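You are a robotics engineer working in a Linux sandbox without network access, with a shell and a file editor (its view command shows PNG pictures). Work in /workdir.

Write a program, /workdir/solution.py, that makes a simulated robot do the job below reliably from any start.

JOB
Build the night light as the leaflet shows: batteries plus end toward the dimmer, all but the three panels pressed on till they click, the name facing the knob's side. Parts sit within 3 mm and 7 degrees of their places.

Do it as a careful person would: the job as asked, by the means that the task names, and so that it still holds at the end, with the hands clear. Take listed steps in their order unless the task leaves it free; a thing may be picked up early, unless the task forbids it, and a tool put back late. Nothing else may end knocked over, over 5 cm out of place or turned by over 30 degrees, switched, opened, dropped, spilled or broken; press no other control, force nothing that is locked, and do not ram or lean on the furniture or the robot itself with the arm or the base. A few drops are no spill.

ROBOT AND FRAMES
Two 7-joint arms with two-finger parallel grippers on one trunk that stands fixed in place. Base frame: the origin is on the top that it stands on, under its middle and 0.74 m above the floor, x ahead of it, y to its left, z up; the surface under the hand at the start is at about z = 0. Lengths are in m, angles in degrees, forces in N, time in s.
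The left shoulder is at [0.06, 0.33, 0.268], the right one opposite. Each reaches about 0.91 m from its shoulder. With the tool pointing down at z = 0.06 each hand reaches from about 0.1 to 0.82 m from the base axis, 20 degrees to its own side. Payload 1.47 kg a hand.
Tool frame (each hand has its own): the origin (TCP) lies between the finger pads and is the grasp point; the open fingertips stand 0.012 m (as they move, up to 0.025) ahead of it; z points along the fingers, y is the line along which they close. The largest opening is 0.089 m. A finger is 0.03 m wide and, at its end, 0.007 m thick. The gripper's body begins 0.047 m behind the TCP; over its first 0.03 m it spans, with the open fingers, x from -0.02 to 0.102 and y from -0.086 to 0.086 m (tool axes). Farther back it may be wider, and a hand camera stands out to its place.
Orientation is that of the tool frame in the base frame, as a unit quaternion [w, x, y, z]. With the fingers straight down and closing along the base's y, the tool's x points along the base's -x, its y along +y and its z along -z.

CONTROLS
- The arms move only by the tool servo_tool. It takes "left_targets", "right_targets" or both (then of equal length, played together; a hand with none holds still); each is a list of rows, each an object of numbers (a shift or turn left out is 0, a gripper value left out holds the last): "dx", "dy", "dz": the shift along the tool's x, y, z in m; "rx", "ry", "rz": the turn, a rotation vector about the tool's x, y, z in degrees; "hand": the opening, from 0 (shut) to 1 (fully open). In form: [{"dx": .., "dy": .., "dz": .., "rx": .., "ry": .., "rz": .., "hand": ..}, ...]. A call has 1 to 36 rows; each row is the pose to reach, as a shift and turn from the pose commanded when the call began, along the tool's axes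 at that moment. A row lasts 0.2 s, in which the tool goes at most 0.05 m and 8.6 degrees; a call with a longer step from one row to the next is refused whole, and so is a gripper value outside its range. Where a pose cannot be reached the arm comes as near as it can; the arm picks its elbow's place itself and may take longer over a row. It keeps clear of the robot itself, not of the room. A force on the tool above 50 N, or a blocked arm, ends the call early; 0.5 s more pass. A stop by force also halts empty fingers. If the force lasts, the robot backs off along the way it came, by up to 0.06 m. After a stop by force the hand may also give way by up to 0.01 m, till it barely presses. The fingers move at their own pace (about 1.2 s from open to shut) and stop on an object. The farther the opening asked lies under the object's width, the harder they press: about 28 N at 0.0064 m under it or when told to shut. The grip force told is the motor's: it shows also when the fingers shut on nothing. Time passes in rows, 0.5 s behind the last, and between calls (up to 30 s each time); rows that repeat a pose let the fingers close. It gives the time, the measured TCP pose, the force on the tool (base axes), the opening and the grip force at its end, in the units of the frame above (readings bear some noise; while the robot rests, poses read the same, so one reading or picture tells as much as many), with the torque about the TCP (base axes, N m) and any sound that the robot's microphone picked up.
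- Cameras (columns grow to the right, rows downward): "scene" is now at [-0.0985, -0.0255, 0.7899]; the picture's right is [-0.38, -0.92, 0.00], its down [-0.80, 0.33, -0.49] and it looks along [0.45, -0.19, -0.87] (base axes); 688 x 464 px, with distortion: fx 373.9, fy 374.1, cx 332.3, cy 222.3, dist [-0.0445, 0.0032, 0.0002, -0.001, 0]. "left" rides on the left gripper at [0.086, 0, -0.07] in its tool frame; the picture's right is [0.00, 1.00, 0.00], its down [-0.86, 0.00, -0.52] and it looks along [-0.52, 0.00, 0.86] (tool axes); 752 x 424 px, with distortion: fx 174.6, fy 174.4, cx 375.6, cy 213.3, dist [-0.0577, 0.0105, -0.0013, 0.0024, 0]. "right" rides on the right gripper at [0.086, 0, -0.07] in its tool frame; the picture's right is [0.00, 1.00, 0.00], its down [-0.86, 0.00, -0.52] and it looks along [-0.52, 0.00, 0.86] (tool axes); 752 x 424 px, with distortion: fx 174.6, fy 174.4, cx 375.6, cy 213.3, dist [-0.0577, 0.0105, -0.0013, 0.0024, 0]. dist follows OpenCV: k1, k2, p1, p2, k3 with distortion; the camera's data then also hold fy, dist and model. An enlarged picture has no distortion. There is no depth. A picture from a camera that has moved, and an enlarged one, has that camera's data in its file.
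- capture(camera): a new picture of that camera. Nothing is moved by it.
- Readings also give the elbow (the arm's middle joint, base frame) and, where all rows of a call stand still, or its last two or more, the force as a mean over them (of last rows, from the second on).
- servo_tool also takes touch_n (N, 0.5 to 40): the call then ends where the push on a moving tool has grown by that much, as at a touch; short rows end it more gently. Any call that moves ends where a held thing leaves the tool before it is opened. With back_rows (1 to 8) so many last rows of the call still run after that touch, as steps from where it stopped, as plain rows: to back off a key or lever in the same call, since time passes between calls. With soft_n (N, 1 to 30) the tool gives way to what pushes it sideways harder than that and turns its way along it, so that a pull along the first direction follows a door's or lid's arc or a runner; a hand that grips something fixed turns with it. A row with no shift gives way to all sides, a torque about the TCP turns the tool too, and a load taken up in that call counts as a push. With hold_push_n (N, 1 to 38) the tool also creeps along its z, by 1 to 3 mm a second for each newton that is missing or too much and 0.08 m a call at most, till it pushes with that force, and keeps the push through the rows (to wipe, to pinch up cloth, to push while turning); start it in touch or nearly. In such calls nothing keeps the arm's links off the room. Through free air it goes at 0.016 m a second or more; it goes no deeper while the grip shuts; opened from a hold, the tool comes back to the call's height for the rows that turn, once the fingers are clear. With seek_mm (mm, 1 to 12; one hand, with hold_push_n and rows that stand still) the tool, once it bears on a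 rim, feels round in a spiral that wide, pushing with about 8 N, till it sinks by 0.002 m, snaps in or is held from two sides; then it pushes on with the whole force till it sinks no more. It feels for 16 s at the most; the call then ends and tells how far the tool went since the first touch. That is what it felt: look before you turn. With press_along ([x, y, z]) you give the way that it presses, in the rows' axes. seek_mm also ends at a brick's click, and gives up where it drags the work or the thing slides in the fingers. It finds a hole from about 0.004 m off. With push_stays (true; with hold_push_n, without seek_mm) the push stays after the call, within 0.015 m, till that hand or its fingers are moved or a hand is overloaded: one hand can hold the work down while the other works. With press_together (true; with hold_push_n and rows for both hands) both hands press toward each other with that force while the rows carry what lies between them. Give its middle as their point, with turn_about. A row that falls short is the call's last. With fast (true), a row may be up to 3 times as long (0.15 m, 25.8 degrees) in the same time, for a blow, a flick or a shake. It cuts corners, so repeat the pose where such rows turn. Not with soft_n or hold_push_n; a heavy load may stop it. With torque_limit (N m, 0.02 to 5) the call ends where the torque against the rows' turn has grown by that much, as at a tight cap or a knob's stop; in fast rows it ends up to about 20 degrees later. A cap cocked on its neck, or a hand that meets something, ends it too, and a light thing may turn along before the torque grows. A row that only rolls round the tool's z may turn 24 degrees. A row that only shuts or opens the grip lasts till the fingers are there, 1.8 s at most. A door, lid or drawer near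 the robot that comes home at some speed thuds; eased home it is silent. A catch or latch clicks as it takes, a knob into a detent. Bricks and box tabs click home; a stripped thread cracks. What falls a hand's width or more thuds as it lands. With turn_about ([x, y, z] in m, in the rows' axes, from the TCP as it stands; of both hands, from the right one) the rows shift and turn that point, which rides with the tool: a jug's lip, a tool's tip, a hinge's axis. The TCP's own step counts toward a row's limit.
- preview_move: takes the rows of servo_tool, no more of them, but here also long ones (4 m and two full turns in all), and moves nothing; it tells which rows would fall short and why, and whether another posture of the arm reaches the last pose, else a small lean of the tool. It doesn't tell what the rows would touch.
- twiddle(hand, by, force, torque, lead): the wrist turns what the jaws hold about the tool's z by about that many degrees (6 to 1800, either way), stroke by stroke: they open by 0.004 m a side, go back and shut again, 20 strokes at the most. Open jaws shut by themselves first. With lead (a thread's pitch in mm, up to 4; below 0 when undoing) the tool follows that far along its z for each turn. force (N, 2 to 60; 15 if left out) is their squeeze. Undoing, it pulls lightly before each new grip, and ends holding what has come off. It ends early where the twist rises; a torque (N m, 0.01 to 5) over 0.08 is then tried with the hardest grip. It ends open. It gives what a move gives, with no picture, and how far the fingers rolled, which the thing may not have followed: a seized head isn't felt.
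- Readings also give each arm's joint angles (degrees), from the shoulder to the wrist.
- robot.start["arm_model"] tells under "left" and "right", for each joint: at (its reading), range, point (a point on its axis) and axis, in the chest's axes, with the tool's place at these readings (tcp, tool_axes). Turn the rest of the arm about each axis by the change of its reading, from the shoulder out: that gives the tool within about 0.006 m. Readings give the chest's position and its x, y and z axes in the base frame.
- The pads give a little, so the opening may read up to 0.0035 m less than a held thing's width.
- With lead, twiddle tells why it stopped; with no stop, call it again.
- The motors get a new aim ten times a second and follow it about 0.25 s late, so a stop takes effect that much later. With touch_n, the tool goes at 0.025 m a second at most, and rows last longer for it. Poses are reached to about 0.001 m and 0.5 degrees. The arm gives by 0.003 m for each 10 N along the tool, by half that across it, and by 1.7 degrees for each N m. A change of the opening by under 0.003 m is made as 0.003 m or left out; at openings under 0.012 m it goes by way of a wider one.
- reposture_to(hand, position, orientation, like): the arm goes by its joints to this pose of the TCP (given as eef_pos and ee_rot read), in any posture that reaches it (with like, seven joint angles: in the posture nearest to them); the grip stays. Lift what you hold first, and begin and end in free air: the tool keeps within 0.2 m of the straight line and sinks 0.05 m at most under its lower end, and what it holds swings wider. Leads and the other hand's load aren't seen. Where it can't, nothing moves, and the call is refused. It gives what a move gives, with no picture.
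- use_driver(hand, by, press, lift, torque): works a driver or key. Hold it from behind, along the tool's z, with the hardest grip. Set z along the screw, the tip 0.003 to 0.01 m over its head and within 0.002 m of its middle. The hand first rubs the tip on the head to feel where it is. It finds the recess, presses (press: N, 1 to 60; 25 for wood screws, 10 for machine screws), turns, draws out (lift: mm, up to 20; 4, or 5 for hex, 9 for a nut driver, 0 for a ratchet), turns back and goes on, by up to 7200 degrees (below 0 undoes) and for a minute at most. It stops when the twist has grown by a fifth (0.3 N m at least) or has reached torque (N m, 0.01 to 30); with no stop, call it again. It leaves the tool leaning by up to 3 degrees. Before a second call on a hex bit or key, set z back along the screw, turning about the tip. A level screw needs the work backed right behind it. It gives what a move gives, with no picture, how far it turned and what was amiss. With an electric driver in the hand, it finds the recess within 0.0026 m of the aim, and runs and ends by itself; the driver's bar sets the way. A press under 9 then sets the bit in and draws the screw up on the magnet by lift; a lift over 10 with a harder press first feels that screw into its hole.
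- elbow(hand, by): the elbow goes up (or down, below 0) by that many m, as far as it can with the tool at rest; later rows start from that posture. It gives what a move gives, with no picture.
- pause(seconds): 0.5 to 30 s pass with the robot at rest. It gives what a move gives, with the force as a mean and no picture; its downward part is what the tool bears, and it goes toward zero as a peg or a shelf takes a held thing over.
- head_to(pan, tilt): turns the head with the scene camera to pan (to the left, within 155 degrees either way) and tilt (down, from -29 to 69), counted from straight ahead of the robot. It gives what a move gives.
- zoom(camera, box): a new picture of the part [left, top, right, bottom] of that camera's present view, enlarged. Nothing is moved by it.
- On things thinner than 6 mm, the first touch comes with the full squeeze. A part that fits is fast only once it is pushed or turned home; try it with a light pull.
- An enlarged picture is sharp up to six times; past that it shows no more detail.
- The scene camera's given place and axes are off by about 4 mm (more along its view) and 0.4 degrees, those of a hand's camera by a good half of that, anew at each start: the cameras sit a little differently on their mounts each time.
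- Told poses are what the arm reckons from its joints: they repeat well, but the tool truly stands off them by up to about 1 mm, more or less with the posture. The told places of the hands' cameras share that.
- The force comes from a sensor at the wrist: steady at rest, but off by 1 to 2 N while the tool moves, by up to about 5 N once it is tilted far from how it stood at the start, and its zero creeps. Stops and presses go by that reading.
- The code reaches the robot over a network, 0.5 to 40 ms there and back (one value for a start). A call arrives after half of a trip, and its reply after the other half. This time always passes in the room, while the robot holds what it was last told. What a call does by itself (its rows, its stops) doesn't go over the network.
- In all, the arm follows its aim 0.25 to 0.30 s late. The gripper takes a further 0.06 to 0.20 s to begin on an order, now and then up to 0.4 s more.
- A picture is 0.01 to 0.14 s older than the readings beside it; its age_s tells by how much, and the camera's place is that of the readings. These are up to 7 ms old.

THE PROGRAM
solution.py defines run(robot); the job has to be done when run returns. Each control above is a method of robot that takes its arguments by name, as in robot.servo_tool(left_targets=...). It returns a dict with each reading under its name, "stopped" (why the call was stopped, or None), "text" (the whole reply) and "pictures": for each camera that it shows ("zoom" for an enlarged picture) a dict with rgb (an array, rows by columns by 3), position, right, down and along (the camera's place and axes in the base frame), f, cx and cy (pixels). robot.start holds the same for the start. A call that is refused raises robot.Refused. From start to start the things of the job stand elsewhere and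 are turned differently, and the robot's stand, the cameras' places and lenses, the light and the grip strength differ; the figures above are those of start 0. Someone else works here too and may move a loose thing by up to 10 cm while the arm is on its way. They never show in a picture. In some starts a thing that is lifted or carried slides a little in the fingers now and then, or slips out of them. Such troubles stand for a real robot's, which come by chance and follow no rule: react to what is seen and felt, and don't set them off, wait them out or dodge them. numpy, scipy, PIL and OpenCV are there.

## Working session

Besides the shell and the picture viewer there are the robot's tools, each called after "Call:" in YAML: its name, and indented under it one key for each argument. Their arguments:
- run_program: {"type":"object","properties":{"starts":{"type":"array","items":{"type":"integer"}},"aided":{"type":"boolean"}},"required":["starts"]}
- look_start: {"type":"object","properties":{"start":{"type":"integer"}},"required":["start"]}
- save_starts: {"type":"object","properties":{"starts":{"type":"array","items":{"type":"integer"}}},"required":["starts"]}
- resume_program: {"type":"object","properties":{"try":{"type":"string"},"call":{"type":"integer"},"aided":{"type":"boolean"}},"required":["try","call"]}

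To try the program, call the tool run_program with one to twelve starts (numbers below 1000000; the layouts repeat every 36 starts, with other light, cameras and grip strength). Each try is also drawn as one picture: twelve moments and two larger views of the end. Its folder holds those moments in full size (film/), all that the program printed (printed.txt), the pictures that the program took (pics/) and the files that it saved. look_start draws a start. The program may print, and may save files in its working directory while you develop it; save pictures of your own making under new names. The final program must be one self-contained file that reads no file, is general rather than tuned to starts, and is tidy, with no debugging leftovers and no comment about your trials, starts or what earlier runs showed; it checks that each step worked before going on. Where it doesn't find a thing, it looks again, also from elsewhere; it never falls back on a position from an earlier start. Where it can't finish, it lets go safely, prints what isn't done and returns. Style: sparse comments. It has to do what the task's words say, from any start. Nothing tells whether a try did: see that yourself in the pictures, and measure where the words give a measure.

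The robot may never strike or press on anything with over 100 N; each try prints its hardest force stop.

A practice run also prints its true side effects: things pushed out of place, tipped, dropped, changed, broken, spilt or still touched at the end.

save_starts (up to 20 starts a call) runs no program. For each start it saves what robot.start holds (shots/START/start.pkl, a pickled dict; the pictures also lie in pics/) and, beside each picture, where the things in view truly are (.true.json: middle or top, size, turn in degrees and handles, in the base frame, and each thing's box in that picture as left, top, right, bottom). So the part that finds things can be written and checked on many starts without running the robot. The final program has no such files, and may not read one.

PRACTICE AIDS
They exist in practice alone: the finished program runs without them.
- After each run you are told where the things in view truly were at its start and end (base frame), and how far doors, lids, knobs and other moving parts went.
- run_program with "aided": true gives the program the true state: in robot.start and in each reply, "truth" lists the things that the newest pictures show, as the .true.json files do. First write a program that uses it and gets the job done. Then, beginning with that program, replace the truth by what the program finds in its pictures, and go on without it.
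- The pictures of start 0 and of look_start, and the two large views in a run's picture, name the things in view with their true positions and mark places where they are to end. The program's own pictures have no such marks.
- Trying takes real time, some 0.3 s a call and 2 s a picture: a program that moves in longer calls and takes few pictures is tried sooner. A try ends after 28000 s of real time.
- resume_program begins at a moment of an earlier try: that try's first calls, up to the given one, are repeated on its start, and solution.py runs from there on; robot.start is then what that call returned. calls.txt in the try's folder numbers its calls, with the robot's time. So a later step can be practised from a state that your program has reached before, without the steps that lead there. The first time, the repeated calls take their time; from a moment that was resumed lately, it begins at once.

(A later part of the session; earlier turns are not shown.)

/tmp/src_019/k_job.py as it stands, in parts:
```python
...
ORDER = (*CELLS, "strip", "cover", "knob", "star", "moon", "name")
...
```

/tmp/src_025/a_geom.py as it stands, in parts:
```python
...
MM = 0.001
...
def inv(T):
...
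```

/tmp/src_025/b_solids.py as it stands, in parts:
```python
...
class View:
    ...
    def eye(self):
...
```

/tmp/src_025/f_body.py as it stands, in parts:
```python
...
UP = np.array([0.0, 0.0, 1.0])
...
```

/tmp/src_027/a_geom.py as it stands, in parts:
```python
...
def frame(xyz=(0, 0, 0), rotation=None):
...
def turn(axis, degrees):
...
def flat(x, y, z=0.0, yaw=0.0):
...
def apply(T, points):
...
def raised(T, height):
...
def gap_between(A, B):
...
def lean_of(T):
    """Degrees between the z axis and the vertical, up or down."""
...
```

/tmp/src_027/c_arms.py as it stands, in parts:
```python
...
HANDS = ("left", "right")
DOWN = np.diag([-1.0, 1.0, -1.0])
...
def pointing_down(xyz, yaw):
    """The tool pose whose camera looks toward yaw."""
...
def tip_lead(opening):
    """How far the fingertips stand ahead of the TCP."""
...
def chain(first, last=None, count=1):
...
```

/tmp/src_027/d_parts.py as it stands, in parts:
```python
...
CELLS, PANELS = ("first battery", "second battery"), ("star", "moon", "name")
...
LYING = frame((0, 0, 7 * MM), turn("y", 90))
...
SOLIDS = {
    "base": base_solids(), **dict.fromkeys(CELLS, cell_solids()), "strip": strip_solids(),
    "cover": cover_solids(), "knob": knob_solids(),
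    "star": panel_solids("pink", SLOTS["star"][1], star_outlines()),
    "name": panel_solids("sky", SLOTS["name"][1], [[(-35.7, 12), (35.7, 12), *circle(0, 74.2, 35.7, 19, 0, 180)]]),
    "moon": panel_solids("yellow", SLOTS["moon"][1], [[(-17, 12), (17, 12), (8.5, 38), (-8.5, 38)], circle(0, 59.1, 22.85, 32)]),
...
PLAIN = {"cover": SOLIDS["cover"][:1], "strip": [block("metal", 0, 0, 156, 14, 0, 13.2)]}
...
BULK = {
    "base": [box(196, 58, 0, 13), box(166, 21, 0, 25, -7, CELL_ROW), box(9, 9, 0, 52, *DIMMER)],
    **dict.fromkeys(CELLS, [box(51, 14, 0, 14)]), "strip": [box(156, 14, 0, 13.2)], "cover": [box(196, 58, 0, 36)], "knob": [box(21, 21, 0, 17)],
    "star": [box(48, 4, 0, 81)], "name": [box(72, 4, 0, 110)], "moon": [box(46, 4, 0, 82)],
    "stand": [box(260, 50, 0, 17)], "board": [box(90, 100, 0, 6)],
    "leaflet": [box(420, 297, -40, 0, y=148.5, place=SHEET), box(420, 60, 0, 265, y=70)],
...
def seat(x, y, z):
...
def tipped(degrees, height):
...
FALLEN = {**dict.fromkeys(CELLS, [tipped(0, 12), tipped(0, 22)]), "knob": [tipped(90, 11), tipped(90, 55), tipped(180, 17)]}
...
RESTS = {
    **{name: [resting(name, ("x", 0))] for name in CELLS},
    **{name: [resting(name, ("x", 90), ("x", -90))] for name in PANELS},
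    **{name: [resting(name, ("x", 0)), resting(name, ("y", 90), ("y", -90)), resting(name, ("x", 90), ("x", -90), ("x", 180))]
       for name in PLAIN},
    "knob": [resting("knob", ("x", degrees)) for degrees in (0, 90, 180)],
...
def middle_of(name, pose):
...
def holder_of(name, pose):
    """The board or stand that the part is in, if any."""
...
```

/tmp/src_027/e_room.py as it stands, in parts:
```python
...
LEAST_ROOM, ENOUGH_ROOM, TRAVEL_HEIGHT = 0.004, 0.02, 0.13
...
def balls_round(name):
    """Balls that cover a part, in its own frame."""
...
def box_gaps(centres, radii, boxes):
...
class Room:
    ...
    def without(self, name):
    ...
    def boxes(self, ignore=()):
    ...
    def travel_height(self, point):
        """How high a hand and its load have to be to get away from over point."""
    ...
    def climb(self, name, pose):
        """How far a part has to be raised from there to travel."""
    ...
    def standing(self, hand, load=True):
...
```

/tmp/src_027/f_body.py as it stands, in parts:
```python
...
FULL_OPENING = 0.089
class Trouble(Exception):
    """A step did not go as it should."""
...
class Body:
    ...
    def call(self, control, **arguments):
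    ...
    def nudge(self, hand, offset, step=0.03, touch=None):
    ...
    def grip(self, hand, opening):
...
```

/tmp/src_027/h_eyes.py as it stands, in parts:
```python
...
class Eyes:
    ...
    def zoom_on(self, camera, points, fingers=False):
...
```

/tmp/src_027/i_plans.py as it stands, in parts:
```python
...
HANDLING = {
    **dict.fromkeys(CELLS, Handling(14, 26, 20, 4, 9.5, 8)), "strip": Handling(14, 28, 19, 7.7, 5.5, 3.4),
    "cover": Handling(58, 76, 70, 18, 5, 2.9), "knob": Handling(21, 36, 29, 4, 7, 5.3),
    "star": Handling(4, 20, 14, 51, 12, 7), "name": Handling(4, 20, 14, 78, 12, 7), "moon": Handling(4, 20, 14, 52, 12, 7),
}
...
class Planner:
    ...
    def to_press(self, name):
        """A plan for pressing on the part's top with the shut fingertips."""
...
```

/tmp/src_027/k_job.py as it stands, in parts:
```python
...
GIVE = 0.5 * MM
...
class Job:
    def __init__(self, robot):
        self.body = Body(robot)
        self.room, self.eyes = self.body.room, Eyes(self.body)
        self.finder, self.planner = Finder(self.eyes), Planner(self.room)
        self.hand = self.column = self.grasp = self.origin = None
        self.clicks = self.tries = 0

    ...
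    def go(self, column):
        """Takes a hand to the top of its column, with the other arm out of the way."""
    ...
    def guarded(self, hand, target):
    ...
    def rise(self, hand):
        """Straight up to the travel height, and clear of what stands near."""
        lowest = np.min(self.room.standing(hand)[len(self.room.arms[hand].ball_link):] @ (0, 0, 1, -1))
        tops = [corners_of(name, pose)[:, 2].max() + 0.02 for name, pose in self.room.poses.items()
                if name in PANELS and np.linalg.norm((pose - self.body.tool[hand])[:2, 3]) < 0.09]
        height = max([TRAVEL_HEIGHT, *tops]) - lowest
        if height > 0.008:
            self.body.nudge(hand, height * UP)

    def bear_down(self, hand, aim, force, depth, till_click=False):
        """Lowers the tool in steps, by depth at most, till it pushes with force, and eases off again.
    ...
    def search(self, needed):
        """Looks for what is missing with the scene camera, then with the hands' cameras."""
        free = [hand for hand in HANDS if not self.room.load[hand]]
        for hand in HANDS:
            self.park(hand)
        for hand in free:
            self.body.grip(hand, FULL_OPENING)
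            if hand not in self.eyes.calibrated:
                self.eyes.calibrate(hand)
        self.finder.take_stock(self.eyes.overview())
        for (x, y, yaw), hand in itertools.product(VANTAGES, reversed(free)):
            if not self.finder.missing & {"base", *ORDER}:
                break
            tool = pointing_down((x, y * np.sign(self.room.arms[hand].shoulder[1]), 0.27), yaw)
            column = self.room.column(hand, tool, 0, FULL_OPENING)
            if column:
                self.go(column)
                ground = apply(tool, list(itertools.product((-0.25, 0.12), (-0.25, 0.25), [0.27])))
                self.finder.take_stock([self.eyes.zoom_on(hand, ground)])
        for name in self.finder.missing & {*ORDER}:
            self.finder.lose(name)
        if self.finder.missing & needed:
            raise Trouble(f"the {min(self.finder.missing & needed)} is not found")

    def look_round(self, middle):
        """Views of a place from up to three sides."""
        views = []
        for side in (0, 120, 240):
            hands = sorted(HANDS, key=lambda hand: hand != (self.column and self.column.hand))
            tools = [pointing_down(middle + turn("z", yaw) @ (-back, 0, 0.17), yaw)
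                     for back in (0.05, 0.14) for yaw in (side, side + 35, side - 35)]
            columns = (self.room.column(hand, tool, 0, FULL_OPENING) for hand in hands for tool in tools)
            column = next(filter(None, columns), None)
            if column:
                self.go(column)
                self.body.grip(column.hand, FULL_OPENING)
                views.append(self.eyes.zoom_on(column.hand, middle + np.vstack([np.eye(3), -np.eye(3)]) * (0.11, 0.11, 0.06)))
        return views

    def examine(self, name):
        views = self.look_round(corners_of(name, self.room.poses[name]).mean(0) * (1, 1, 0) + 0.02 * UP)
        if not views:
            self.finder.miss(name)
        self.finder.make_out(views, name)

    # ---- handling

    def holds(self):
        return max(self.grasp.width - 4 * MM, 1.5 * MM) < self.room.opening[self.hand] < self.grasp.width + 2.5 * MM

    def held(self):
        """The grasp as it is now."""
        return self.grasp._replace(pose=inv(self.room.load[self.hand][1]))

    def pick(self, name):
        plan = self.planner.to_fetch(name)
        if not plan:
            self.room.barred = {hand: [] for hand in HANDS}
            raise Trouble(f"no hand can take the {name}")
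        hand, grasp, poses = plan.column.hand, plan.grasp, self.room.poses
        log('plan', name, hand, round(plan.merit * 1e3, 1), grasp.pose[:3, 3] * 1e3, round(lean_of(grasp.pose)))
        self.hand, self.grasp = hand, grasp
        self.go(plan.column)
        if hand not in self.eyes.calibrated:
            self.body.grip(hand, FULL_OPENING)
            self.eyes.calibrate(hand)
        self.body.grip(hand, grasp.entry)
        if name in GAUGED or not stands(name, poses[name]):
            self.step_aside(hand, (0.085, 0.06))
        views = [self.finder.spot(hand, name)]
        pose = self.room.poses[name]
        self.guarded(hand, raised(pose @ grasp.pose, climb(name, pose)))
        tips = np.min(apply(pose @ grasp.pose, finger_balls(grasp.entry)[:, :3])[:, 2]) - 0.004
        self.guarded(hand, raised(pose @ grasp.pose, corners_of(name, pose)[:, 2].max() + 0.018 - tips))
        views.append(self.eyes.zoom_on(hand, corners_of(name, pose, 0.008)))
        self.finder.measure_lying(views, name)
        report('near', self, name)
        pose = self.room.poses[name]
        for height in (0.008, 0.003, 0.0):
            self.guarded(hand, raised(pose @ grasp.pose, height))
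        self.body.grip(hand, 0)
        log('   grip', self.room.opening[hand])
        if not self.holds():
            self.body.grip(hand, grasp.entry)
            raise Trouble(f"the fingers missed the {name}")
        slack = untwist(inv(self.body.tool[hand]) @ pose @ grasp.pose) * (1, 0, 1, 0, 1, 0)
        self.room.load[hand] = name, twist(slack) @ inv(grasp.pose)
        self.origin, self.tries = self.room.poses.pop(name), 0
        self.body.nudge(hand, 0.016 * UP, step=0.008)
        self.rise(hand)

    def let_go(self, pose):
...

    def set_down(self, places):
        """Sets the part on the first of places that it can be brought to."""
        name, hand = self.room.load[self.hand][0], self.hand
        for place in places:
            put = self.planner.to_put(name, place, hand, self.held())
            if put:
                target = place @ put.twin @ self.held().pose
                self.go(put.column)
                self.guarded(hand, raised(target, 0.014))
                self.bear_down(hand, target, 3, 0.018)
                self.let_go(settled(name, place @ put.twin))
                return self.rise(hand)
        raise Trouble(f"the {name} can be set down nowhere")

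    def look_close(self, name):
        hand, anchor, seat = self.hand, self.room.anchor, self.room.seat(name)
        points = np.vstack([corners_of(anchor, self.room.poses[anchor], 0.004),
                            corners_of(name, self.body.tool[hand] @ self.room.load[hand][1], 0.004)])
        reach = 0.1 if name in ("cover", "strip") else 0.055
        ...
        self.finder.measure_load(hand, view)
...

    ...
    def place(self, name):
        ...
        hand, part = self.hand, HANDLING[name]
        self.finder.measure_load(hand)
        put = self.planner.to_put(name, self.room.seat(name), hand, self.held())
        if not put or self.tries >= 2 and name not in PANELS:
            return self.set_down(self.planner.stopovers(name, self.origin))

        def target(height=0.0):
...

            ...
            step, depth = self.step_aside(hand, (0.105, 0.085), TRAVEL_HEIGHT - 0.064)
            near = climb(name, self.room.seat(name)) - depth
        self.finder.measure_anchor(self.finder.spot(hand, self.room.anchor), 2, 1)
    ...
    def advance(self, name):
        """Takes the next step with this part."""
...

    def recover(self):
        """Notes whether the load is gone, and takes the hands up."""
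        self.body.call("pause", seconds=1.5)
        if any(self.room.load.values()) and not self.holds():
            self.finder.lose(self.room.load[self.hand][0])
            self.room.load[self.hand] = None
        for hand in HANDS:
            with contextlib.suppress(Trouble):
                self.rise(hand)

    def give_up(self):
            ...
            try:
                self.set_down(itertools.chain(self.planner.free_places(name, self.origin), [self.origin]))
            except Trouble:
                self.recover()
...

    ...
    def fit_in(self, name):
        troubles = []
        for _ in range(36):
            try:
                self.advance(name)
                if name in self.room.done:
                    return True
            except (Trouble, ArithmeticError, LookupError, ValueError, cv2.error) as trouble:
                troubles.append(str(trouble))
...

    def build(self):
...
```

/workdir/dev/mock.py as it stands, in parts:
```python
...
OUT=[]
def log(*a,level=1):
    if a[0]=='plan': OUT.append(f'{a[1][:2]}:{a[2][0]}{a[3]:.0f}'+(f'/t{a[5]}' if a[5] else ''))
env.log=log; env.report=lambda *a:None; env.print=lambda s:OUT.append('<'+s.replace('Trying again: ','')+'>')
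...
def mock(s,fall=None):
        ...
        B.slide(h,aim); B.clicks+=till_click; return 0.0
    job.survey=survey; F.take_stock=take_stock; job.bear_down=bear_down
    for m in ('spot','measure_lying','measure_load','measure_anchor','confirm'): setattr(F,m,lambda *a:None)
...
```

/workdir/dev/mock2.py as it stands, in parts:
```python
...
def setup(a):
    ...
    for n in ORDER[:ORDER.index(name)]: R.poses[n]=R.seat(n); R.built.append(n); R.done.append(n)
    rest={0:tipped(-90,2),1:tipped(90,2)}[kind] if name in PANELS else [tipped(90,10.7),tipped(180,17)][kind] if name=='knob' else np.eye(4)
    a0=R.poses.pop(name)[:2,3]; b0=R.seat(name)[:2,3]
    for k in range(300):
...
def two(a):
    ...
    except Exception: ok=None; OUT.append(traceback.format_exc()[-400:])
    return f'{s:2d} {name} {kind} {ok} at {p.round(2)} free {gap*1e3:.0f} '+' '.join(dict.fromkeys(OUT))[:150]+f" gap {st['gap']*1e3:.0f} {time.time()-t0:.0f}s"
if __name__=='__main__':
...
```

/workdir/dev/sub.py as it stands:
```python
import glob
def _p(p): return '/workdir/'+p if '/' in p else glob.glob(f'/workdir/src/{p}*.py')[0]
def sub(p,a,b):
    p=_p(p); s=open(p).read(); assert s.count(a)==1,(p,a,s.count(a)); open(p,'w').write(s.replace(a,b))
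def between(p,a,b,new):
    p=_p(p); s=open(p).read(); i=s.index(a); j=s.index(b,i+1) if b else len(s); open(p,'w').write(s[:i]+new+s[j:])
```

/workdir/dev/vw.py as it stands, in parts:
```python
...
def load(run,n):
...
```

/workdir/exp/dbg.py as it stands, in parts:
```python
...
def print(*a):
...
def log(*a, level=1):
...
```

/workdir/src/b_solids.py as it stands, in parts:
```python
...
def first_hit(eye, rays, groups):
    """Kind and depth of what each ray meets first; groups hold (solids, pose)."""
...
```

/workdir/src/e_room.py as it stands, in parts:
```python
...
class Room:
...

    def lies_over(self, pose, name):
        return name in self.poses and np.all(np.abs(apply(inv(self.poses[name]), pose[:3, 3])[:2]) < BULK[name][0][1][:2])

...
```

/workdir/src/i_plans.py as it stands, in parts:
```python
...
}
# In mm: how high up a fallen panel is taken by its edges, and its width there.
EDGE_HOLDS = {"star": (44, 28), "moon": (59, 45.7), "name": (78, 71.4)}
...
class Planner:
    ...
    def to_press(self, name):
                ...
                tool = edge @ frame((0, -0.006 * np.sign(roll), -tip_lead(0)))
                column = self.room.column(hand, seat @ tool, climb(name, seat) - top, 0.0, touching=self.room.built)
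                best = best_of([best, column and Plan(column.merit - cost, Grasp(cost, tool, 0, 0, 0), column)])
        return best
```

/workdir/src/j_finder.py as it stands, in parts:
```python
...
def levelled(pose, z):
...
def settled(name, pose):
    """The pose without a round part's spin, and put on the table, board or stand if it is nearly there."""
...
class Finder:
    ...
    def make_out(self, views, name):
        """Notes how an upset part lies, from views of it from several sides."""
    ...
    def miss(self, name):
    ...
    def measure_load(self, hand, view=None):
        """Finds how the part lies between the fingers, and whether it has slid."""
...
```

```bash
cd /workdir; grep -n "def " src/i_plans.py | head -30; grep -n "def glimpse" -A12 src/j_finder.py
```

```text
20:def top_grasps(name):
34:def corner_grasps(name, pose):
51:def grasps(name, pose):
57:def twins(name, pose):
64:def climb(name, pose):
69:def best_of(options):
74:    def __init__(self, room):
77:    def column(self, name, pose, hand, grasp, opening, touching):
84:    def to_pick(self, name, pose, hand, grasp):
88:    def to_put(self, name, pose, hand, grasp):
99:    def to_carry(self, name, start, goal):
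110:    def free_places(self, name, pose):
123:    def stopovers(self, name, pose):
127:    def to_fetch(self, name):
133:    def to_press(self, name):
184:    def glimpse(self, views, name):
185-        """The place where a large part's colour shows most, the nearer to where it was the better, or None."""
186-        last, options = self.room.poses.get(name, flat(0.3, 0)), []
187-        for view in views:
188-            view.likeness[colour_of(name)] *= view.clear
189-        for width, size, spot in blots(views, colour_of(name), WORK_AREA, 0.01):
190-            size *= 0.5 ** self.doubt(name, spot)
191-            if size > 0.008 and width < 3 * BULK[name][0][1].max():
192-                options.append((size / (1 + (gap_between(last, spot)[0] / 0.2) ** 2), spot))
193-        return best_of(options)[1] if options else None
194-
195-    def take_stock(self, views):
196-        """Notes those of the missing things that these views show."""
```

```bash
cd /workdir/dev; export OMP_NUM_THREADS=1
cat > /tmp/e2.py <<'EOF'
from sub import *
between('i_', "# In mm: how high up a fallen panel", "    def to_press(", '''# In mm: how high up a fallen panel can be taken by its edges, and its width there.
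EDGE_HOLDS = {"star": ((44, 28), (6, 18)), "moon": ((59, 45.7), (6, 26)), "name": ((78, 71.4), (55, 71.4), (6, 50))}
# The pose is the tool's in the part's frame. Only a final grasp will do for bringing the part into its seat.
Grasp = namedtuple("Grasp", "cost pose width entry release final")
Put = namedtuple("Put", "merit column twin")
Plan = namedtuple("Plan", "merit grasp column")


def top_grasps(name):
    part = HANDLING[name]
    offsets = {"strip": (0, 25, -25, 50, -50), "cover": (0, 30, -30, 60, -60)}.get(name, (0,))
    tilts = (0, 15, -15, 30, -30, 45, -45, 55, -55)[:1 if name in CELLS else 9 if name in PANELS else 5]
    rolls = (0, 12, -12, 24, -24) if name in CELLS else (0,)
    yaws = range(0, 360, 30) if name == "knob" else (0, 180)
    for offset, yaw, tilt, roll in itertools.product(offsets, yaws, tilts, rolls):
        tips = part.tips + (13 * np.sin(np.radians(abs(tilt))) if name in ("strip", "knob") else 9 * (abs(tilt) > 30))
        axis = 7 if name in CELLS else tips
        pivot = pointing_down((offset * MM, 0, axis * MM), yaw) @ frame(rotation=turn("y", tilt) @ turn("x", roll))
        cost = (abs(offset) / 15 + abs(tilt) / (2 if name == "strip" else 5) + abs(roll) / 4) * MM
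        tool = pivot @ frame((0, 0, (axis - tips) * MM - tip_lead(part.width * MM)))
        yield Grasp(cost, tool, *np.multiply(part[:3], MM), True)


def corner_holds(name):
    """Where the corner of a finger may go: a frame whose x is gripped, the tilt from its z to its y,
    how deep and how high in it, the width there (all in mm), and whether that is a final grasp."""
    if name == "knob":
        for yaw, tilt in itertools.product(range(0, 360, 30), (45, 35, 55, 135, 125)):
            reach = 1 + 29 * np.sin(np.radians(tilt))
            yield flat(0, 0, 0, yaw), tilt, 10.3, reach if tilt < 90 else 17 - reach, 21.3, tilt < 90
    elif name in PANELS:
        for yaw, tilt, (height, width) in itertools.product((0, 180), (45, 35, 55, 70, 90), EDGE_HOLDS[name]):
            yield flat(0, 0, 0, yaw), tilt, 2.2, height, width, height > 12
    elif name in PLAIN:
        middle, half = BULK[name][0]
        for end, side, tilt, height in itertools.product((90, -90), range(0, 360, 90), (45, 35, 55, 90), (20, 50)):
            spin = turn("y", end) @ turn("z", side)
            width, thickness, _ = 2 * half @ np.abs(spin) / MM
            yield middle @ frame(rotation=spin), tilt, min(20, thickness - 1.5) - thickness / 2, height, width, False


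def corner_grasps(name):
    """Slanted grasps, by the fingers' corners, with which a quarter turn stands a lying part up."""
    for (place, tilt, depth, height, width, final), camera_side in itertools.product(corner_holds(name), (1, -1)):
        spin = turn("x", -tilt) @ turn("z", -90 * camera_side) @ DOWN
        corner = (14.3 * MM * (-camera_side if tilt <= 90 else camera_side), 0, tip_lead(width * MM) - 0.9 * MM)
        tool = place @ frame(np.array([0, -depth, height]) * MM, spin) @ frame(np.negative(corner))
        cost = 20 + abs(tilt % 90.1 - 45) / 8 + 4 * (not final) + 2 * (name in PLAIN and height > 20)
        yield Grasp(cost * MM, tool, *np.array([width, width + 12, width + 7]) * MM, final)


@functools.cache
def grasps(name):
    """All ways to hold a part, cheapest first; each also with jaws that open less, for a tight place."""
    wide = [*top_grasps(name), *corner_grasps(name)]
    tight = [grasp._replace(cost=grasp.cost + 5 * MM, entry=grasp.width + 6 * MM,
                            release=min(grasp.release, grasp.width + 6 * MM)) for grasp in wide]
    return sorted(wide + tight, key=lambda grasp: grasp.cost)


def fingertips(opening):
    outside = opening / 2 + 0.007
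    return np.array(list(itertools.product((-0.0143, 0.0143), (-outside, outside), [tip_lead(opening) - 0.9 * MM])))


def twins(name, pose):
    """The poses in which a part looks and works the same."""
    if name in CELLS:
        return [pose @ LYING @ flat(0, 0, 0, roll) @ inv(LYING) for roll in range(-24, 25, 12)]
    return [pose @ flat(0, 0, 0, yaw) for yaw in range(0, 360, {"knob": 30, "strip": 180}.get(name, 360))]


def stage_of(name, pose):
    return int(np.argmax([max(pose[2, :3] @ rest[2, :3] for rest in rests) for rests in RESTS[name]]))


def best_of(options):
    return max(filter(None, options), key=lambda option: option[0], default=None)


class Planner:
    MIDDLE = (0.3, 0.0)

    def __init__(self, room):
        self.room = room

    def column(self, name, pose, hand, grasp, opening):
        """The way down to the part in that pose with that grasp, or None."""
        tool = pose @ grasp.pose
        if tool[2, 2] > -0.5 or abs(tool[2, 1]) > 0.65:
            return None
        holder, seated = holder_of(name, pose), self.room.is_seated(name, pose)
        tips = apply(tool, np.vstack([fingertips(opening), fingertips(grasp.width)]))
        if tips[:, 2].min() < (pose[2, 3] if holder else 0) - 1.5 * MM or seated and not grasp.final:
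            return None
        touching = [thing for thing in self.room.built if thing != "knob"] if seated else [holder]
        with self.room.without(name):
            return self.room.column(hand, tool, self.room.climb(name, pose), opening, (name, inv(grasp.pose)), touching)

    def picks(self, name, pose):
        """A function that gives, and remembers, the column for taking the part with a hand and its nth grasp."""
        return functools.cache(lambda hand, n: self.column(name, pose, hand, grasps(name)[n], grasps(name)[n].entry))

    def to_put(self, name, hand, grasp, pose):
        """The best column for putting the part there with level jaws, and the twin pose that goes with it.
        A panel held by its edges may go in either way round; the name is then turned afterwards."""
        turned = [pose @ flat(0, 0, 0, 180)] if name in PANELS and grasp.width > 0.01 and pose[2, 2] > 0.9 else []
        options = []
        for twin in twins(name, pose) + turned:
            column = abs((twin @ grasp.pose)[2, 1]) < 0.1 and self.column(name, twin, hand, grasp, grasp.release)
            detour = 0.012 * (name == "name" and twin[:3, 1] @ pose[:3, 1] < 0)
            options.append(column and Put(column.merit - detour, column, inv(pose) @ twin))
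        return best_of(options)

    def to_carry(self, name, picks, goal, enough=ENOUGH_ROOM - 0.005):
        best = None
        for n, grasp in enumerate(grasps(name)):
            if best and best.merit > enough - grasp.cost:
                break
            for hand in HANDS:
                pick = picks(hand, n)
                put = pick and (not best or pick.merit - grasp.cost > best.merit) and self.to_put(name, hand, grasp, goal)
                best = best_of([best, put and Plan(min(pick.merit, put.merit) - grasp.cost, grasp, pick)])
        return best

    def room_round(self, name, poses):
        """How far a part in each of those poses is from all else."""
        balls = balls_round(name)
        with self.room.without(name):
            return box_gaps(np.array([apply(pose, balls[:, :3]) for pose in poses]), balls[:, 3], self.room.boxes())

    def free_places(self, name, stage):
        """Free places for a part on the table, the roomiest first."""
        for rest in RESTS[name][stage]:
            spots = np.array([flat(x, y, 0, yaw) for x in np.arange(0.2, 0.46, 0.04)
                              for y in np.arange(-0.42, 0.3, 0.04) for yaw in range(0, 360, 30)])
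            gaps = self.room_round(name, spots @ rest)
            merits = np.minimum(gaps, 0.06) - 0.05 * np.linalg.norm(spots[:, :2, 3] - self.MIDDLE, axis=1)
            yield from (spots[i] @ rest for i in np.argsort(-merits)[:280:7] if gaps[i] > 0.015)

    def stopovers(self, name, start, reaches):
        """The free places that reaches accepts and from which the part can be carried to its seat, or a stage nearer."""
        for stage in range(stage_of(name, start) + 1):
            for place in filter(reaches, self.free_places(name, stage)):
                picks = self.picks(name, place)
                goals = self.free_places(name, stage - 1) if stage else [self.room.seat(name)]
                if any(self.to_carry(name, picks, goal, -1) for goal in goals):
                    yield place

    def to_fetch(self, name):
        """A plan to carry the part to its seat, or else to a stopover."""
        start = self.room.poses[name]
        carry = functools.partial(self.to_carry, name, self.picks(name, start))
        stopovers = self.stopovers(name, start, lambda place: carry(place, -1))
        return carry(self.room.seat(name)) or next(map(carry, stopovers), None)

    def to_shove(self, name):
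        """For a part that is hemmed in: the column over it, the tool's pose on it and a step into the open; or None."""
        pose = self.room.poses[name]
        middle, centres = middle_of(name, pose), apply(pose, balls_round(name)[:, :3])
        steps = np.array([turn("z", yaw)[:, 0] for yaw in range(0, 360, 30)]) * (0.024 if name in FALLEN else 0.05)
        merits = sum(self.room_round(name, [frame(share * step) @ pose for step in steps]) for share in (0.3, 1))
        merits -= 0.3 * np.linalg.norm((middle + steps)[:, :2] - self.MIDDLE, axis=1)
        points = [middle, *centres[np.argsort(np.linalg.norm(centres - middle, axis=1))][3:20:4]]
        tops = [point + (1 - first_hit(point + UP, -UP[None], [(SOLIDS[name], pose)])[1].clip(0, 2)) * UP for point in points]
        for step, top, tilt, yaw, hand in itertools.product(steps[np.argsort(-merits)[:3]], tops, (0, 30), range(0, 360, 30), HANDS):
            tool = pointing_down(top, yaw) @ frame(rotation=turn("y", tilt)) @ frame((0, 0, -tip_lead(0)))
            with self.room.without(name):
                start, end = (self.room.column(hand, at, 0.11, 0.0, touching=[None]) for at in (tool, frame(step) @ tool))
            if start and end:
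                return start, tool, step
        return None

''')
sub('i_', "climb(name, seat) - top", "self.room.climb(name, seat) - top")
sub('i_', "Grasp(cost, tool, 0, 0, 0)", "Grasp(cost, tool, 0, 0, 0, True)")
sub('e_', "    def lies_over(", '''    def is_seated(self, name, pose):
        """Whether a part in that pose is about where it, or its like, belongs."""
        return any(gap_between(pose, self.seat(like))[0] < 0.012 for like in ORDER if SOLIDS[like] is SOLIDS[name])

    def lies_over(''')

sub('k_', "self.clicks = self.tries = 0", "self.clicks = self.tries = self.misses = 0")
between('k_', '        lowest = np.min(self.room.standing', '        if height > 0.008', '''        balls = self.room.standing(hand)[len(self.room.arms[hand].ball_link):]
        height = self.room.travel_height(self.body.tool[hand][:3, 3]) - np.min(balls[:, 2] - balls[:, 3])
''')
between('k_', '    def look_round(', '    # ---- handling', '''    def look_round(self, middle, reach, height):
        """Views of a place from up to three sides."""
        views = []
        for side in (0, 120, 240):
            hands = sorted(HANDS, key=lambda hand: hand != (self.column and self.column.hand))
            tools = [pointing_down(middle + turn("z", yaw) @ (-back, 0, height), yaw)
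                     for back in (0.05, 0.14) for yaw in (side, side + 35, side - 35)]
            columns = (self.room.column(hand, tool, 0, FULL_OPENING) for hand in hands for tool in tools)
            column = next(filter(None, columns), None)
            if column:
                self.go(column)
                self.body.grip(column.hand, FULL_OPENING)
                views.append(self.eyes.zoom_on(column.hand, middle + np.vstack([np.eye(3), -np.eye(3)]) * (reach, reach, 0.06)))
        return views

    def examine(self, name):
        """Finds out how an upset part lies. A panel may turn out to be in its slot."""
        middle = middle_of(name, self.room.poses[name])
        height = max(self.room.travel_height(middle) + 0.025, 0.21 if name in PLAIN else 0.17)
        views = self.look_round(middle * (1, 1, 0) + 0.02 * UP, 0.1 + BULK[name][0][1].max(), height)
        if not views:
            self.finder.miss(name)
        self.finder.make_out(views, name)
        if name in PANELS and name not in self.finder.upset:
            seats = [self.room.seat(name) @ flat(0, 0, 0, yaw) for yaw in (0, 180)[:1 + (name != "name")]]
            if any(np.all(np.less(gap_between(seat, self.room.poses[name]), (2 * MM, 4))) for seat in seats):
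                self.room.built.append(name)
                self.room.done.append(name)

''')
between('k_', '    def pick(self', '        log(\'plan\'', '''    def shove(self, name):
        """Drags a part that can't be taken into the open, under the shut fingertips."""
        pose = self.room.poses[name]
        way = not holder_of(name, pose) and not self.room.is_seated(name, pose) and self.planner.to_shove(name)
        if not way:
            raise Trouble(f"no hand can take the {name}")
        column, aim, step = way
        log('plan', name, 'shove', 0, step, round(lean_of(aim)))
        self.go(column)
        self.body.grip(column.hand, 0)
        self.finder.upset.add(name)
        self.guarded(column.hand, raised(aim, 0.016))
        self.bear_down(column.hand, aim, 2, 0.024)
        self.body.nudge(column.hand, -4 * GIVE * UP)
        self.body.nudge(column.hand, step, step=0.005, touch=12)
        self.room.poses[name] = frame(step) @ pose
        self.rise(column.hand)

    def pick(self, name):
        plan = self.misses < 3 and self.planner.to_fetch(name)
        if not plan and any(self.room.barred.values()):
            self.room.barred = {hand: [] for hand in HANDS}
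            plan = self.misses < 3 and self.planner.to_fetch(name)
        if not plan:
            self.misses = 0
            return self.shove(name)
        hand, grasp, poses = plan.column.hand, plan.grasp, self.room.poses
''')
sub('k_', "raised(pose @ grasp.pose, climb(name, pose))", "raised(pose @ grasp.pose, self.room.climb(name, pose))")
sub('k_', """        for height in (0.008, 0.003, 0.0):
            self.guarded(hand, raised(pose @ grasp.pose, height))
""", """        self.misses += 1
        for back in (0.012 + 0.035 * abs((pose @ grasp.pose)[2, 1]), 0.003, 0.0):
            self.guarded(hand, pose @ grasp.pose @ frame((0, 0, -back)))
""")
sub('k_', "self.origin, self.tries = self.room.poses.pop(name), 0", "self.origin, self.tries, self.misses = self.room.poses.pop(name), 0, 0")
between('k_', '    def set_down(', '    def look_close(', '''    def to_put(self, place):
        return self.planner.to_put(self.room.load[self.hand][0], self.hand, self.held(), place)

    def set_down(self, places):
        """Sets the part on the first of places that it can be brought to."""
        name, hand = self.room.load[self.hand][0], self.hand
        place = next(filter(self.to_put, places), None)
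        if place is None:
            raise Trouble(f"the {name} can be set down nowhere")
        put = self.to_put(place)
        log('set down', name, stage_of(name, place), place[:3, 3].round(3))
        target = place @ put.twin @ self.held().pose
        self.go(put.column)
        self.guarded(hand, raised(target, 0.016))
        self.bear_down(hand, target, 3, 0.024)
        self.let_go(settled(name, place @ put.twin))
        self.rise(hand)

''')
sub('k_', """        self.finder.measure_load(hand)
        put = self.planner.to_put(name, self.room.seat(name), hand, self.held())
        if not put or self.tries >= 2 and name not in PANELS:
            return self.set_down(self.planner.stopovers(name, self.origin))
""", """        if self.grasp.final:
            self.finder.measure_load(hand)
        put = self.to_put(self.room.seat(name))
        if not put or self.tries >= 2 and name not in PANELS:
            return self.set_down(self.planner.stopovers(name, self.origin, self.to_put))
""")
sub('k_', "near = climb(name, self.room.seat(name)) - depth", "near = self.room.climb(name, self.room.seat(name)) - depth")
between('k_', '    def recover(', '        for hand in HANDS:\n            with contextlib.suppress(Trouble):\n                self.rise', '''    def recover(self):
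        """Takes the hands up. A load that is gone is first looked for under the place where it left the fingers."""
        self.body.call("pause", seconds=1.5)
        if any(self.room.load.values()) and not self.holds():
            (name, load), self.room.load[self.hand] = self.room.load[self.hand], None
            self.room.poses[name] = levelled(frame(middle_of(name, self.body.tool[self.hand] @ load)), 0)
            self.finder.upset.add(name)
''')
sub('k_', """                self.set_down(itertools.chain(self.planner.free_places(name, self.origin), [self.origin]))
""", """                places = [self.planner.free_places(name, stage) for stage in (0, stage_of(name, self.origin))]
                self.set_down(itertools.chain(*places, [self.origin]))
""")
sub('k_', """        troubles = []
        for _ in range(36):
            try:
                self.advance(name)
                if name in self.room.done:
                    return True
""", """        troubles, self.misses = [], 0
        for _ in range(60):
            try:
                self.advance(name)
                if name in self.room.done:
                    return True
                if any(self.room.load.values()):
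                    troubles = []
""")
EOF
PYTHONPATH=. python3 /tmp/e2.py; sed -n '/    def advance/,/    def recover/p' ../src/k_job.py
```

```text
    def advance(self, name):
        """Takes the next step with this part."""
        needed = {self.room.anchor, name}
        if self.finder.missing & needed:
            self.search(needed)
        elif any(self.room.load.values()):
            self.place(name)
        elif name in self.finder.upset:
            self.examine(name)
        elif name not in self.room.built:
            self.pick(name)
        else:
            if name in PANELS:
                self.step_aside(self.hand, (0.085, 0.06))
                self.finder.confirm(self.hand, [part for part in self.room.built if part in PANELS])
            elif self.body.clicks == self.clicks:
                self.press(name)
            self.room.done.append(name)

    def recover(self):
```

```bash
cd /workdir/dev; export OMP_NUM_THREADS=1
cat > /tmp/e3.py <<'EOF'
from sub import *
sub('k_', """            try:
                self.advance(name)
                if name in self.room.done:
                    return True
                if any(self.room.load.values()):
                    troubles = []
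""", """            empty = not any(self.room.load.values())
            try:
                self.advance(name)
                if name in self.room.done:
                    return True
                if empty and any(self.room.load.values()):
                    troubles = []
""")
sub('dev/mock.py', """    if a[0]=='plan': OUT.append(f'{a[1][:2]}:{a[2][0]}{a[3]:.0f}'+(f'/t{a[5]}' if a[5] else ''))""",
"""    if a[0]=='plan': OUT.append(f'{a[1][:2]}:{a[2][0].replace("s","SHOVE")}{a[3]:.0f}'+(f'/t{a[5]}' if a[5] else ''))
    if a[0]=='set down': OUT.append(f'down{a[2]}')""")
sub('dev/mock.py', "    job.survey=survey;", "    F.make_out=lambda v,n:F.upset.discard(n)\n    job.survey=survey;")
sub('dev/mock2.py', "    rest={0:tipped(-90,2),1:tipped(90,2)}[kind] if name in PANELS else [tipped(90,10.7),tipped(180,17)][kind] if name=='knob' else np.eye(4)\n", "    rests=[r for rs in RESTS[name] for r in rs]; rest=rests[rng.integers(len(rests))]; st['kind']=stage_of(name,rest)\n")
sub('dev/mock2.py', "{name} {kind} {ok}", "{name} {st[\"kind\"]} {ok}")
sub('dev/mock2.py', "' '.join(dict.fromkeys(OUT))[:150]", "' '.join(OUT)[:150]")
EOF
PYTHONPATH=. python3 /tmp/e3.py; time python3 mock.py
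```

```text
 0 fi:l18 se:l18 st:l20 co:r12 kn:l14 st:r16 mo:r20 na:r18 | 8 gap 10 calls 231 6s
 1 fi:l19 se:l19 st:l19 co:r2/t30 kn:l12/t15 st:r15 mo:r19 na:r20 | 8 gap 10 calls 220 6s
 2 fi:l18 se:l19 st:l17 co:l15 aside85,66 kn:l14 st:r17 mo:r10/t15 na:r16 | 8 gap 10 calls 215 9s
 3 fi:r3/t12 se:r19 st:r4/t15 co:l19 kn:r14 st:r19 mo:r19 na:r20 | 8 gap 8 calls 231 12s
 4 fi:l19 se:l19 st:l19 co:r13/t15 kn:l14 st:r18 mo:r18 na:r19 | 8 gap 10 calls 219 6s
 5 fi:r19 se:r20 st:r20 co:l17 kn:r14 st:l19 mo:l19 na:r17 | 8 gap 10 calls 224 12s
 6 fi:l19 se:l20 st:l20 co:r13/t15 kn:l14 st:r19 mo:r19 na:r16 | 8 gap 10 calls 217 11s
 7 fi:l5/t12 se:l16 st:l18 co:r6/t30 aside105,33 kn:l14 st:r16 mo:r19 na:r18 | 8 gap 10 calls 222 11s
 8 fi:r19 se:r20 st:r19 co:l19 kn:l14 st:l20 mo:r19 na:r20 | 8 gap 10 calls 218 10s
 9 fi:l19 se:l19 st:r13 co:r12/t15 kn:r14 st:r20 mo:r20 na:r19 | 8 gap 2 calls 215 9s
10 fi:l15 se:l17 st:l20 co:r12/t15 down0 co:r11/t15 kn:r9/t30 st:l12/t30 mo:r16 na:r16 | 8 gap 7 calls 261 22s
11 fi:r19 se:r18 st:l20 co:r13 aside105,33 kn:l14 st:r19 mo:r19 na:r19 | 8 gap 10 calls 224 8s
12 fi:l18 se:l15 st:l16 co:r2/t15 kn:r8/t30 st:r12/t15 mo:r19 na:r16 | 8 gap 8 calls 231 25s
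13 fi:l15 se:r17 st:l20 co:r16 kn:r-7/t30 st:r16 mo:r19 na:r19 | 8 gap 5 calls 246 9s
14 fi:r18 se:r10 st:r19 co:l17 kn:l14 st:l19 mo:r19 na:r20 | 8 gap 10 calls 217 10s
15 fi:r19 se:l19 st:r19 co:l17 kn:l14 st:r19 mo:r19 na:r19 | 8 gap 10 calls 220 11s
16 fi:l17 se:r19 st:r19 co:l10/t15 kn:r14 st:r20 mo:r20 na:r19 | 8 gap 10 calls 219 8s
17 fi:r19 se:r19 st:l18 co:r11/t15 kn:l14 st:l19 mo:r19 na:r19 | 8 gap 10 calls 229 12s
18 fi:r19 se:r19 st:r19 co:l13 kn:l14 st:l20 mo:r19 na:r20 | 8 gap 10 calls 224 16s
19 fi:r19 se:r20 st:l10 co:l19 kn:r14 st:r20 mo:r20 na:r19 | 8 gap 10 calls 212 8s
20 fi:r19 se:r20 st:l19 co:r13 kn:l14 st:r19 mo:r19 na:r19 | 8 gap 10 calls 216 10s
21 fi:r19 se:r20 st:r18 co:r12/t15 kn:l14 st:r15 mo:r19 na:r19 | 8 gap 10 calls 226 15s
22 fi:r19 se:r19 st:r19 co:r10/t15 kn:r14 st:r19 mo:l19 na:r19 | 8 gap 10 calls 221 10s
23 fi:l13 se:r17 st:r4 co:r16 aside85,66 kn:l14 st:l16 mo:r19 na:r19 | 8 gap -28 calls 243 16s
24 fi:r19 se:r19 st:r19 co:r9/t15 kn:r14 st:r19 mo:r18 na:r19 | 8 gap 10 calls 210 9s
25 fi:l16 se:l19 st:l19 co:r19 kn:r14 st:r20 mo:r20 na:r19 | 8 gap 10 calls 208 10s
26 fi:l19 se:l19 st:l15 co:l20 kn:r14 st:l19 mo:l19 na:r15 | 8 gap 10 calls 221 9s
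27 fi:r19 se:r19 st:r18 co:r14 kn:r11/t15 aside0,0 st:l19 mo:l19 na:r18 | 8 gap 10 calls 232 9s
28 fi:r19 se:r18 st:l20 co:l16 kn:l14 st:r19 mo:r19 na:r20 | 8 gap 10 calls 223 9s
29 fi:r16 se:r19 st:r19 co:r13/t15 kn:r14 st:r19 mo:r19 na:r20 | 8 gap 10 calls 234 9s
30 fi:r11/t12 se:r19 st:r19 co:l19 kn:l14 st:l18 mo:r18 na:r19 | 8 gap 10 calls 224 10s
31 fi:l19 se:r19 st:r19 co:l18 kn:l14 st:r19 mo:r19 na:r19 | 8 gap 10 calls 218 11s
32 fi:l19 se:r19 st:l19 co:l19 kn:r14 st:l19 mo:l19 na:r14/t15 | 8 gap 9 calls 220 10s
33 fi:r19 se:r18 st:r20 co:l16 kn:l14 st:r19 mo:r20 na:r19 | 8 gap 10 calls 220 8s
34 fi:r19 se:r20 st:r19 co:l14 kn:r14 st:r18 mo:r20 na:r19 | 8 gap 10 calls 210 10s
35 fi:r19 se:r20 st:r19 co:r13/t15 kn:l14 st:r19 mo:r19 na:r19 | 8 gap 10 calls 213 8s
real	3m15.346s
user	6m1.322s
sys	0m0.960s
```

```bash
cd /workdir/dev; export OMP_NUM_THREADS=1
cat > t_m23.py <<'EOF'
from mock import *
s=int(sys.argv[1]); job,st,T=mock(s); c0=job.body.call; last=[float(sys.argv[2])]
def call(control,**k):
    q0={h:job.room.posture[h].copy() for h in HANDS}
    r=c0(control,**k)
    if st['gap']<last[0]:
        last[0]=st['gap']; h=k.get('hand') or ('left' if 'left_targets' in k else 'right')
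        print(OUT[-1:],control,h,round(st['gap']*1e3),[f.name for f in traceback.extract_stack()][-6:-1],np.degrees(q0[h]).round(),np.degrees(job.room.posture[h]).round(),job.body.tool[h][:3,3])
    return r
job.body.call=call; job.build()
EOF
python3 t_m23.py 23 .004; python3 t_m23.py 9 .004
```

```text
[] reposture_to left -28 ['advance', 'search', 'park', 'travel', 'reposture'] [   6.   18.   31.   93.  -10.   72. -141.] [ 13.   5.  15.  71.  -5. 105. -70.] [0.48 0.13 0.47]
['st:r13'] reposture_to right 2 ['pick2', 'pick', 'go', 'travel', 'reposture'] [ 64. -13.   0.  96.   0.  98.  33.] [76. 27.  1. 91. -1. 62. 32.] [0.19 0.25 0.16]
```

```bash
cd /workdir/dev; export OMP_NUM_THREADS=1; time timeout 560 python3 mock2.py star,moon,name 0 36
```

```text
 0 star 0 True at [ 0.38 -0.24] free 22 st:r-11/t55 gap 27 1s
 1 moon 0 True at [ 0.43 -0.4 ] free 3 mo:l-15/t55 gap 18 2s
 2 name 0 True at [ 0.45 -0.4 ] free 20 na:l-8/t45 gap 18 1s
 3 star 0 True at [ 0.38 -0.23] free 40 st:r-14/t45 gap 14 1s
 4 moon 0 True at [ 0.38 -0.39] free 3 mo:r-7/t90 down0 mo:r-2/t45 gap 30 2s
 5 name 0 True at [ 0.3 -0.1] free 5 na:l-10/t55 gap 10 1s
 6 star 0 True at [ 0.39 -0.27] free 9 st:l-9/t90 down0 st:l-16/t45 gap 11 12s
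 7 moon 0 True at [ 0.31 -0.18] free 8 mo:l-17/t45 down0 mo:r-5/t45 gap 6 2s
 8 name 0 True at [0.38 0.01] free 5 na:l-9/t55 down0 na:r-7/t45 <Trouble: the right arm has no free way.> na:r-8/t55 gap 9 15s
 9 star 0 True at [ 0.34 -0.15] free 25 st:r-19/t55 <Trouble: the right arm has no free way.> st:l-20/t55 gap 7 8s
10 moon 0 True at [ 0.3  -0.29] free 26 mo:l-3/t45 gap 30 1s
11 name 0 True at [ 0.3  -0.43] free 10 na:r-14/t35 na:r19 gap 10 8s
12 star 0 True at [ 0.41 -0.3 ] free 15 st:r-3/t45 gap 22 1s
13 moon 0 True at [ 0.37 -0.2 ] free 18 mo:r-17/t45 gap 7 2s
14 name 0 True at [ 0.44 -0.29] free 11 na:r-14/t55 gap 8 1s
15 star 0 True at [ 0.34 -0.26] free 54 st:r-19/t45 gap 5 1s
16 moon 0 True at [ 0.31 -0.2 ] free 7 mo:l-23/t55 gap 6 2s
17 name 0 True at [ 0.35 -0.13] free 5 na:l-9/t90 down0 na:r-4/t45 gap 17 6s
18 star 0 True at [ 0.31 -0.16] free 10 st:l-10/t70 down0 st:l-10/t55 gap 18 3s
19 moon 0 None at [0.32 0.14] free 3 mo:SHOVE0 call("servo_tool", **{f"{hand}_targets": [row]})
    ~~~~~~~~~^^^^^^^^^^^^^^^^^^^^^^^^^^^^^^^^^^^^^^^^^^^^
  File "/workdir/dev/mock.py", li gap 52 1s
20 name 0 True at [ 0.36 -0.56] free 7 na:r-13/t45 na:r19 gap 10 2s
21 star 0 True at [ 0.27 -0.36] free 66 st:r-13/t90 down0 st:r-16/t55 gap 13 2s
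22 moon 0 True at [ 0.33 -0.32] free 4 mo:l-10/t90 down0 mo:l-5/t55 gap 19 2s
23 name 0 True at [ 0.47 -0.31] free 7 na:r-5/t45 gap -28 1s
24 star 0 True at [ 0.36 -0.2 ] free 7 st:r-11/t35 gap 17 1s
25 moon 0 True at [ 0.24 -0.  ] free 41 mo:l-17/t55 gap 7 1s
26 name 0 True at [ 0.27 -0.16] free 42 na:r-4/t45 gap 7 3s
27 star 0 True at [ 0.35 -0.17] free 59 st:r-5/t45 gap 15 1s
28 moon 0 True at [ 0.3  -0.35] free 5 mo:l-5/t70 down0 mo:l-6/t55 gap 27 3s
29 name 0 True at [ 0.3  -0.32] free 20 na:r-9/t55 gap 10 1s
30 star 0 True at [0.42 0.18] free 32 st:r-5/t45 gap 19 1s
31 moon 0 True at [ 0.32 -0.24] free 1 mo:r-11/t55 gap 14 1s
32 name 0 True at [0.46 0.08] free 24 na:l-6/t70 down0 na:r-4/t45 gap 18 9s
33 star 0 True at [ 0.36 -0.08] free 12 st:l-5/t45 gap 13 2s
34 moon 0 True at [ 0.45 -0.06] free 17 mo:l-10/t55 gap 18 1s
35 name 0 True at [ 0.45 -0.36] free 7 na:r-24/t55 gap 6 1s
real	0m53.765s
user	1m40.015s
sys	0m1.204s
```

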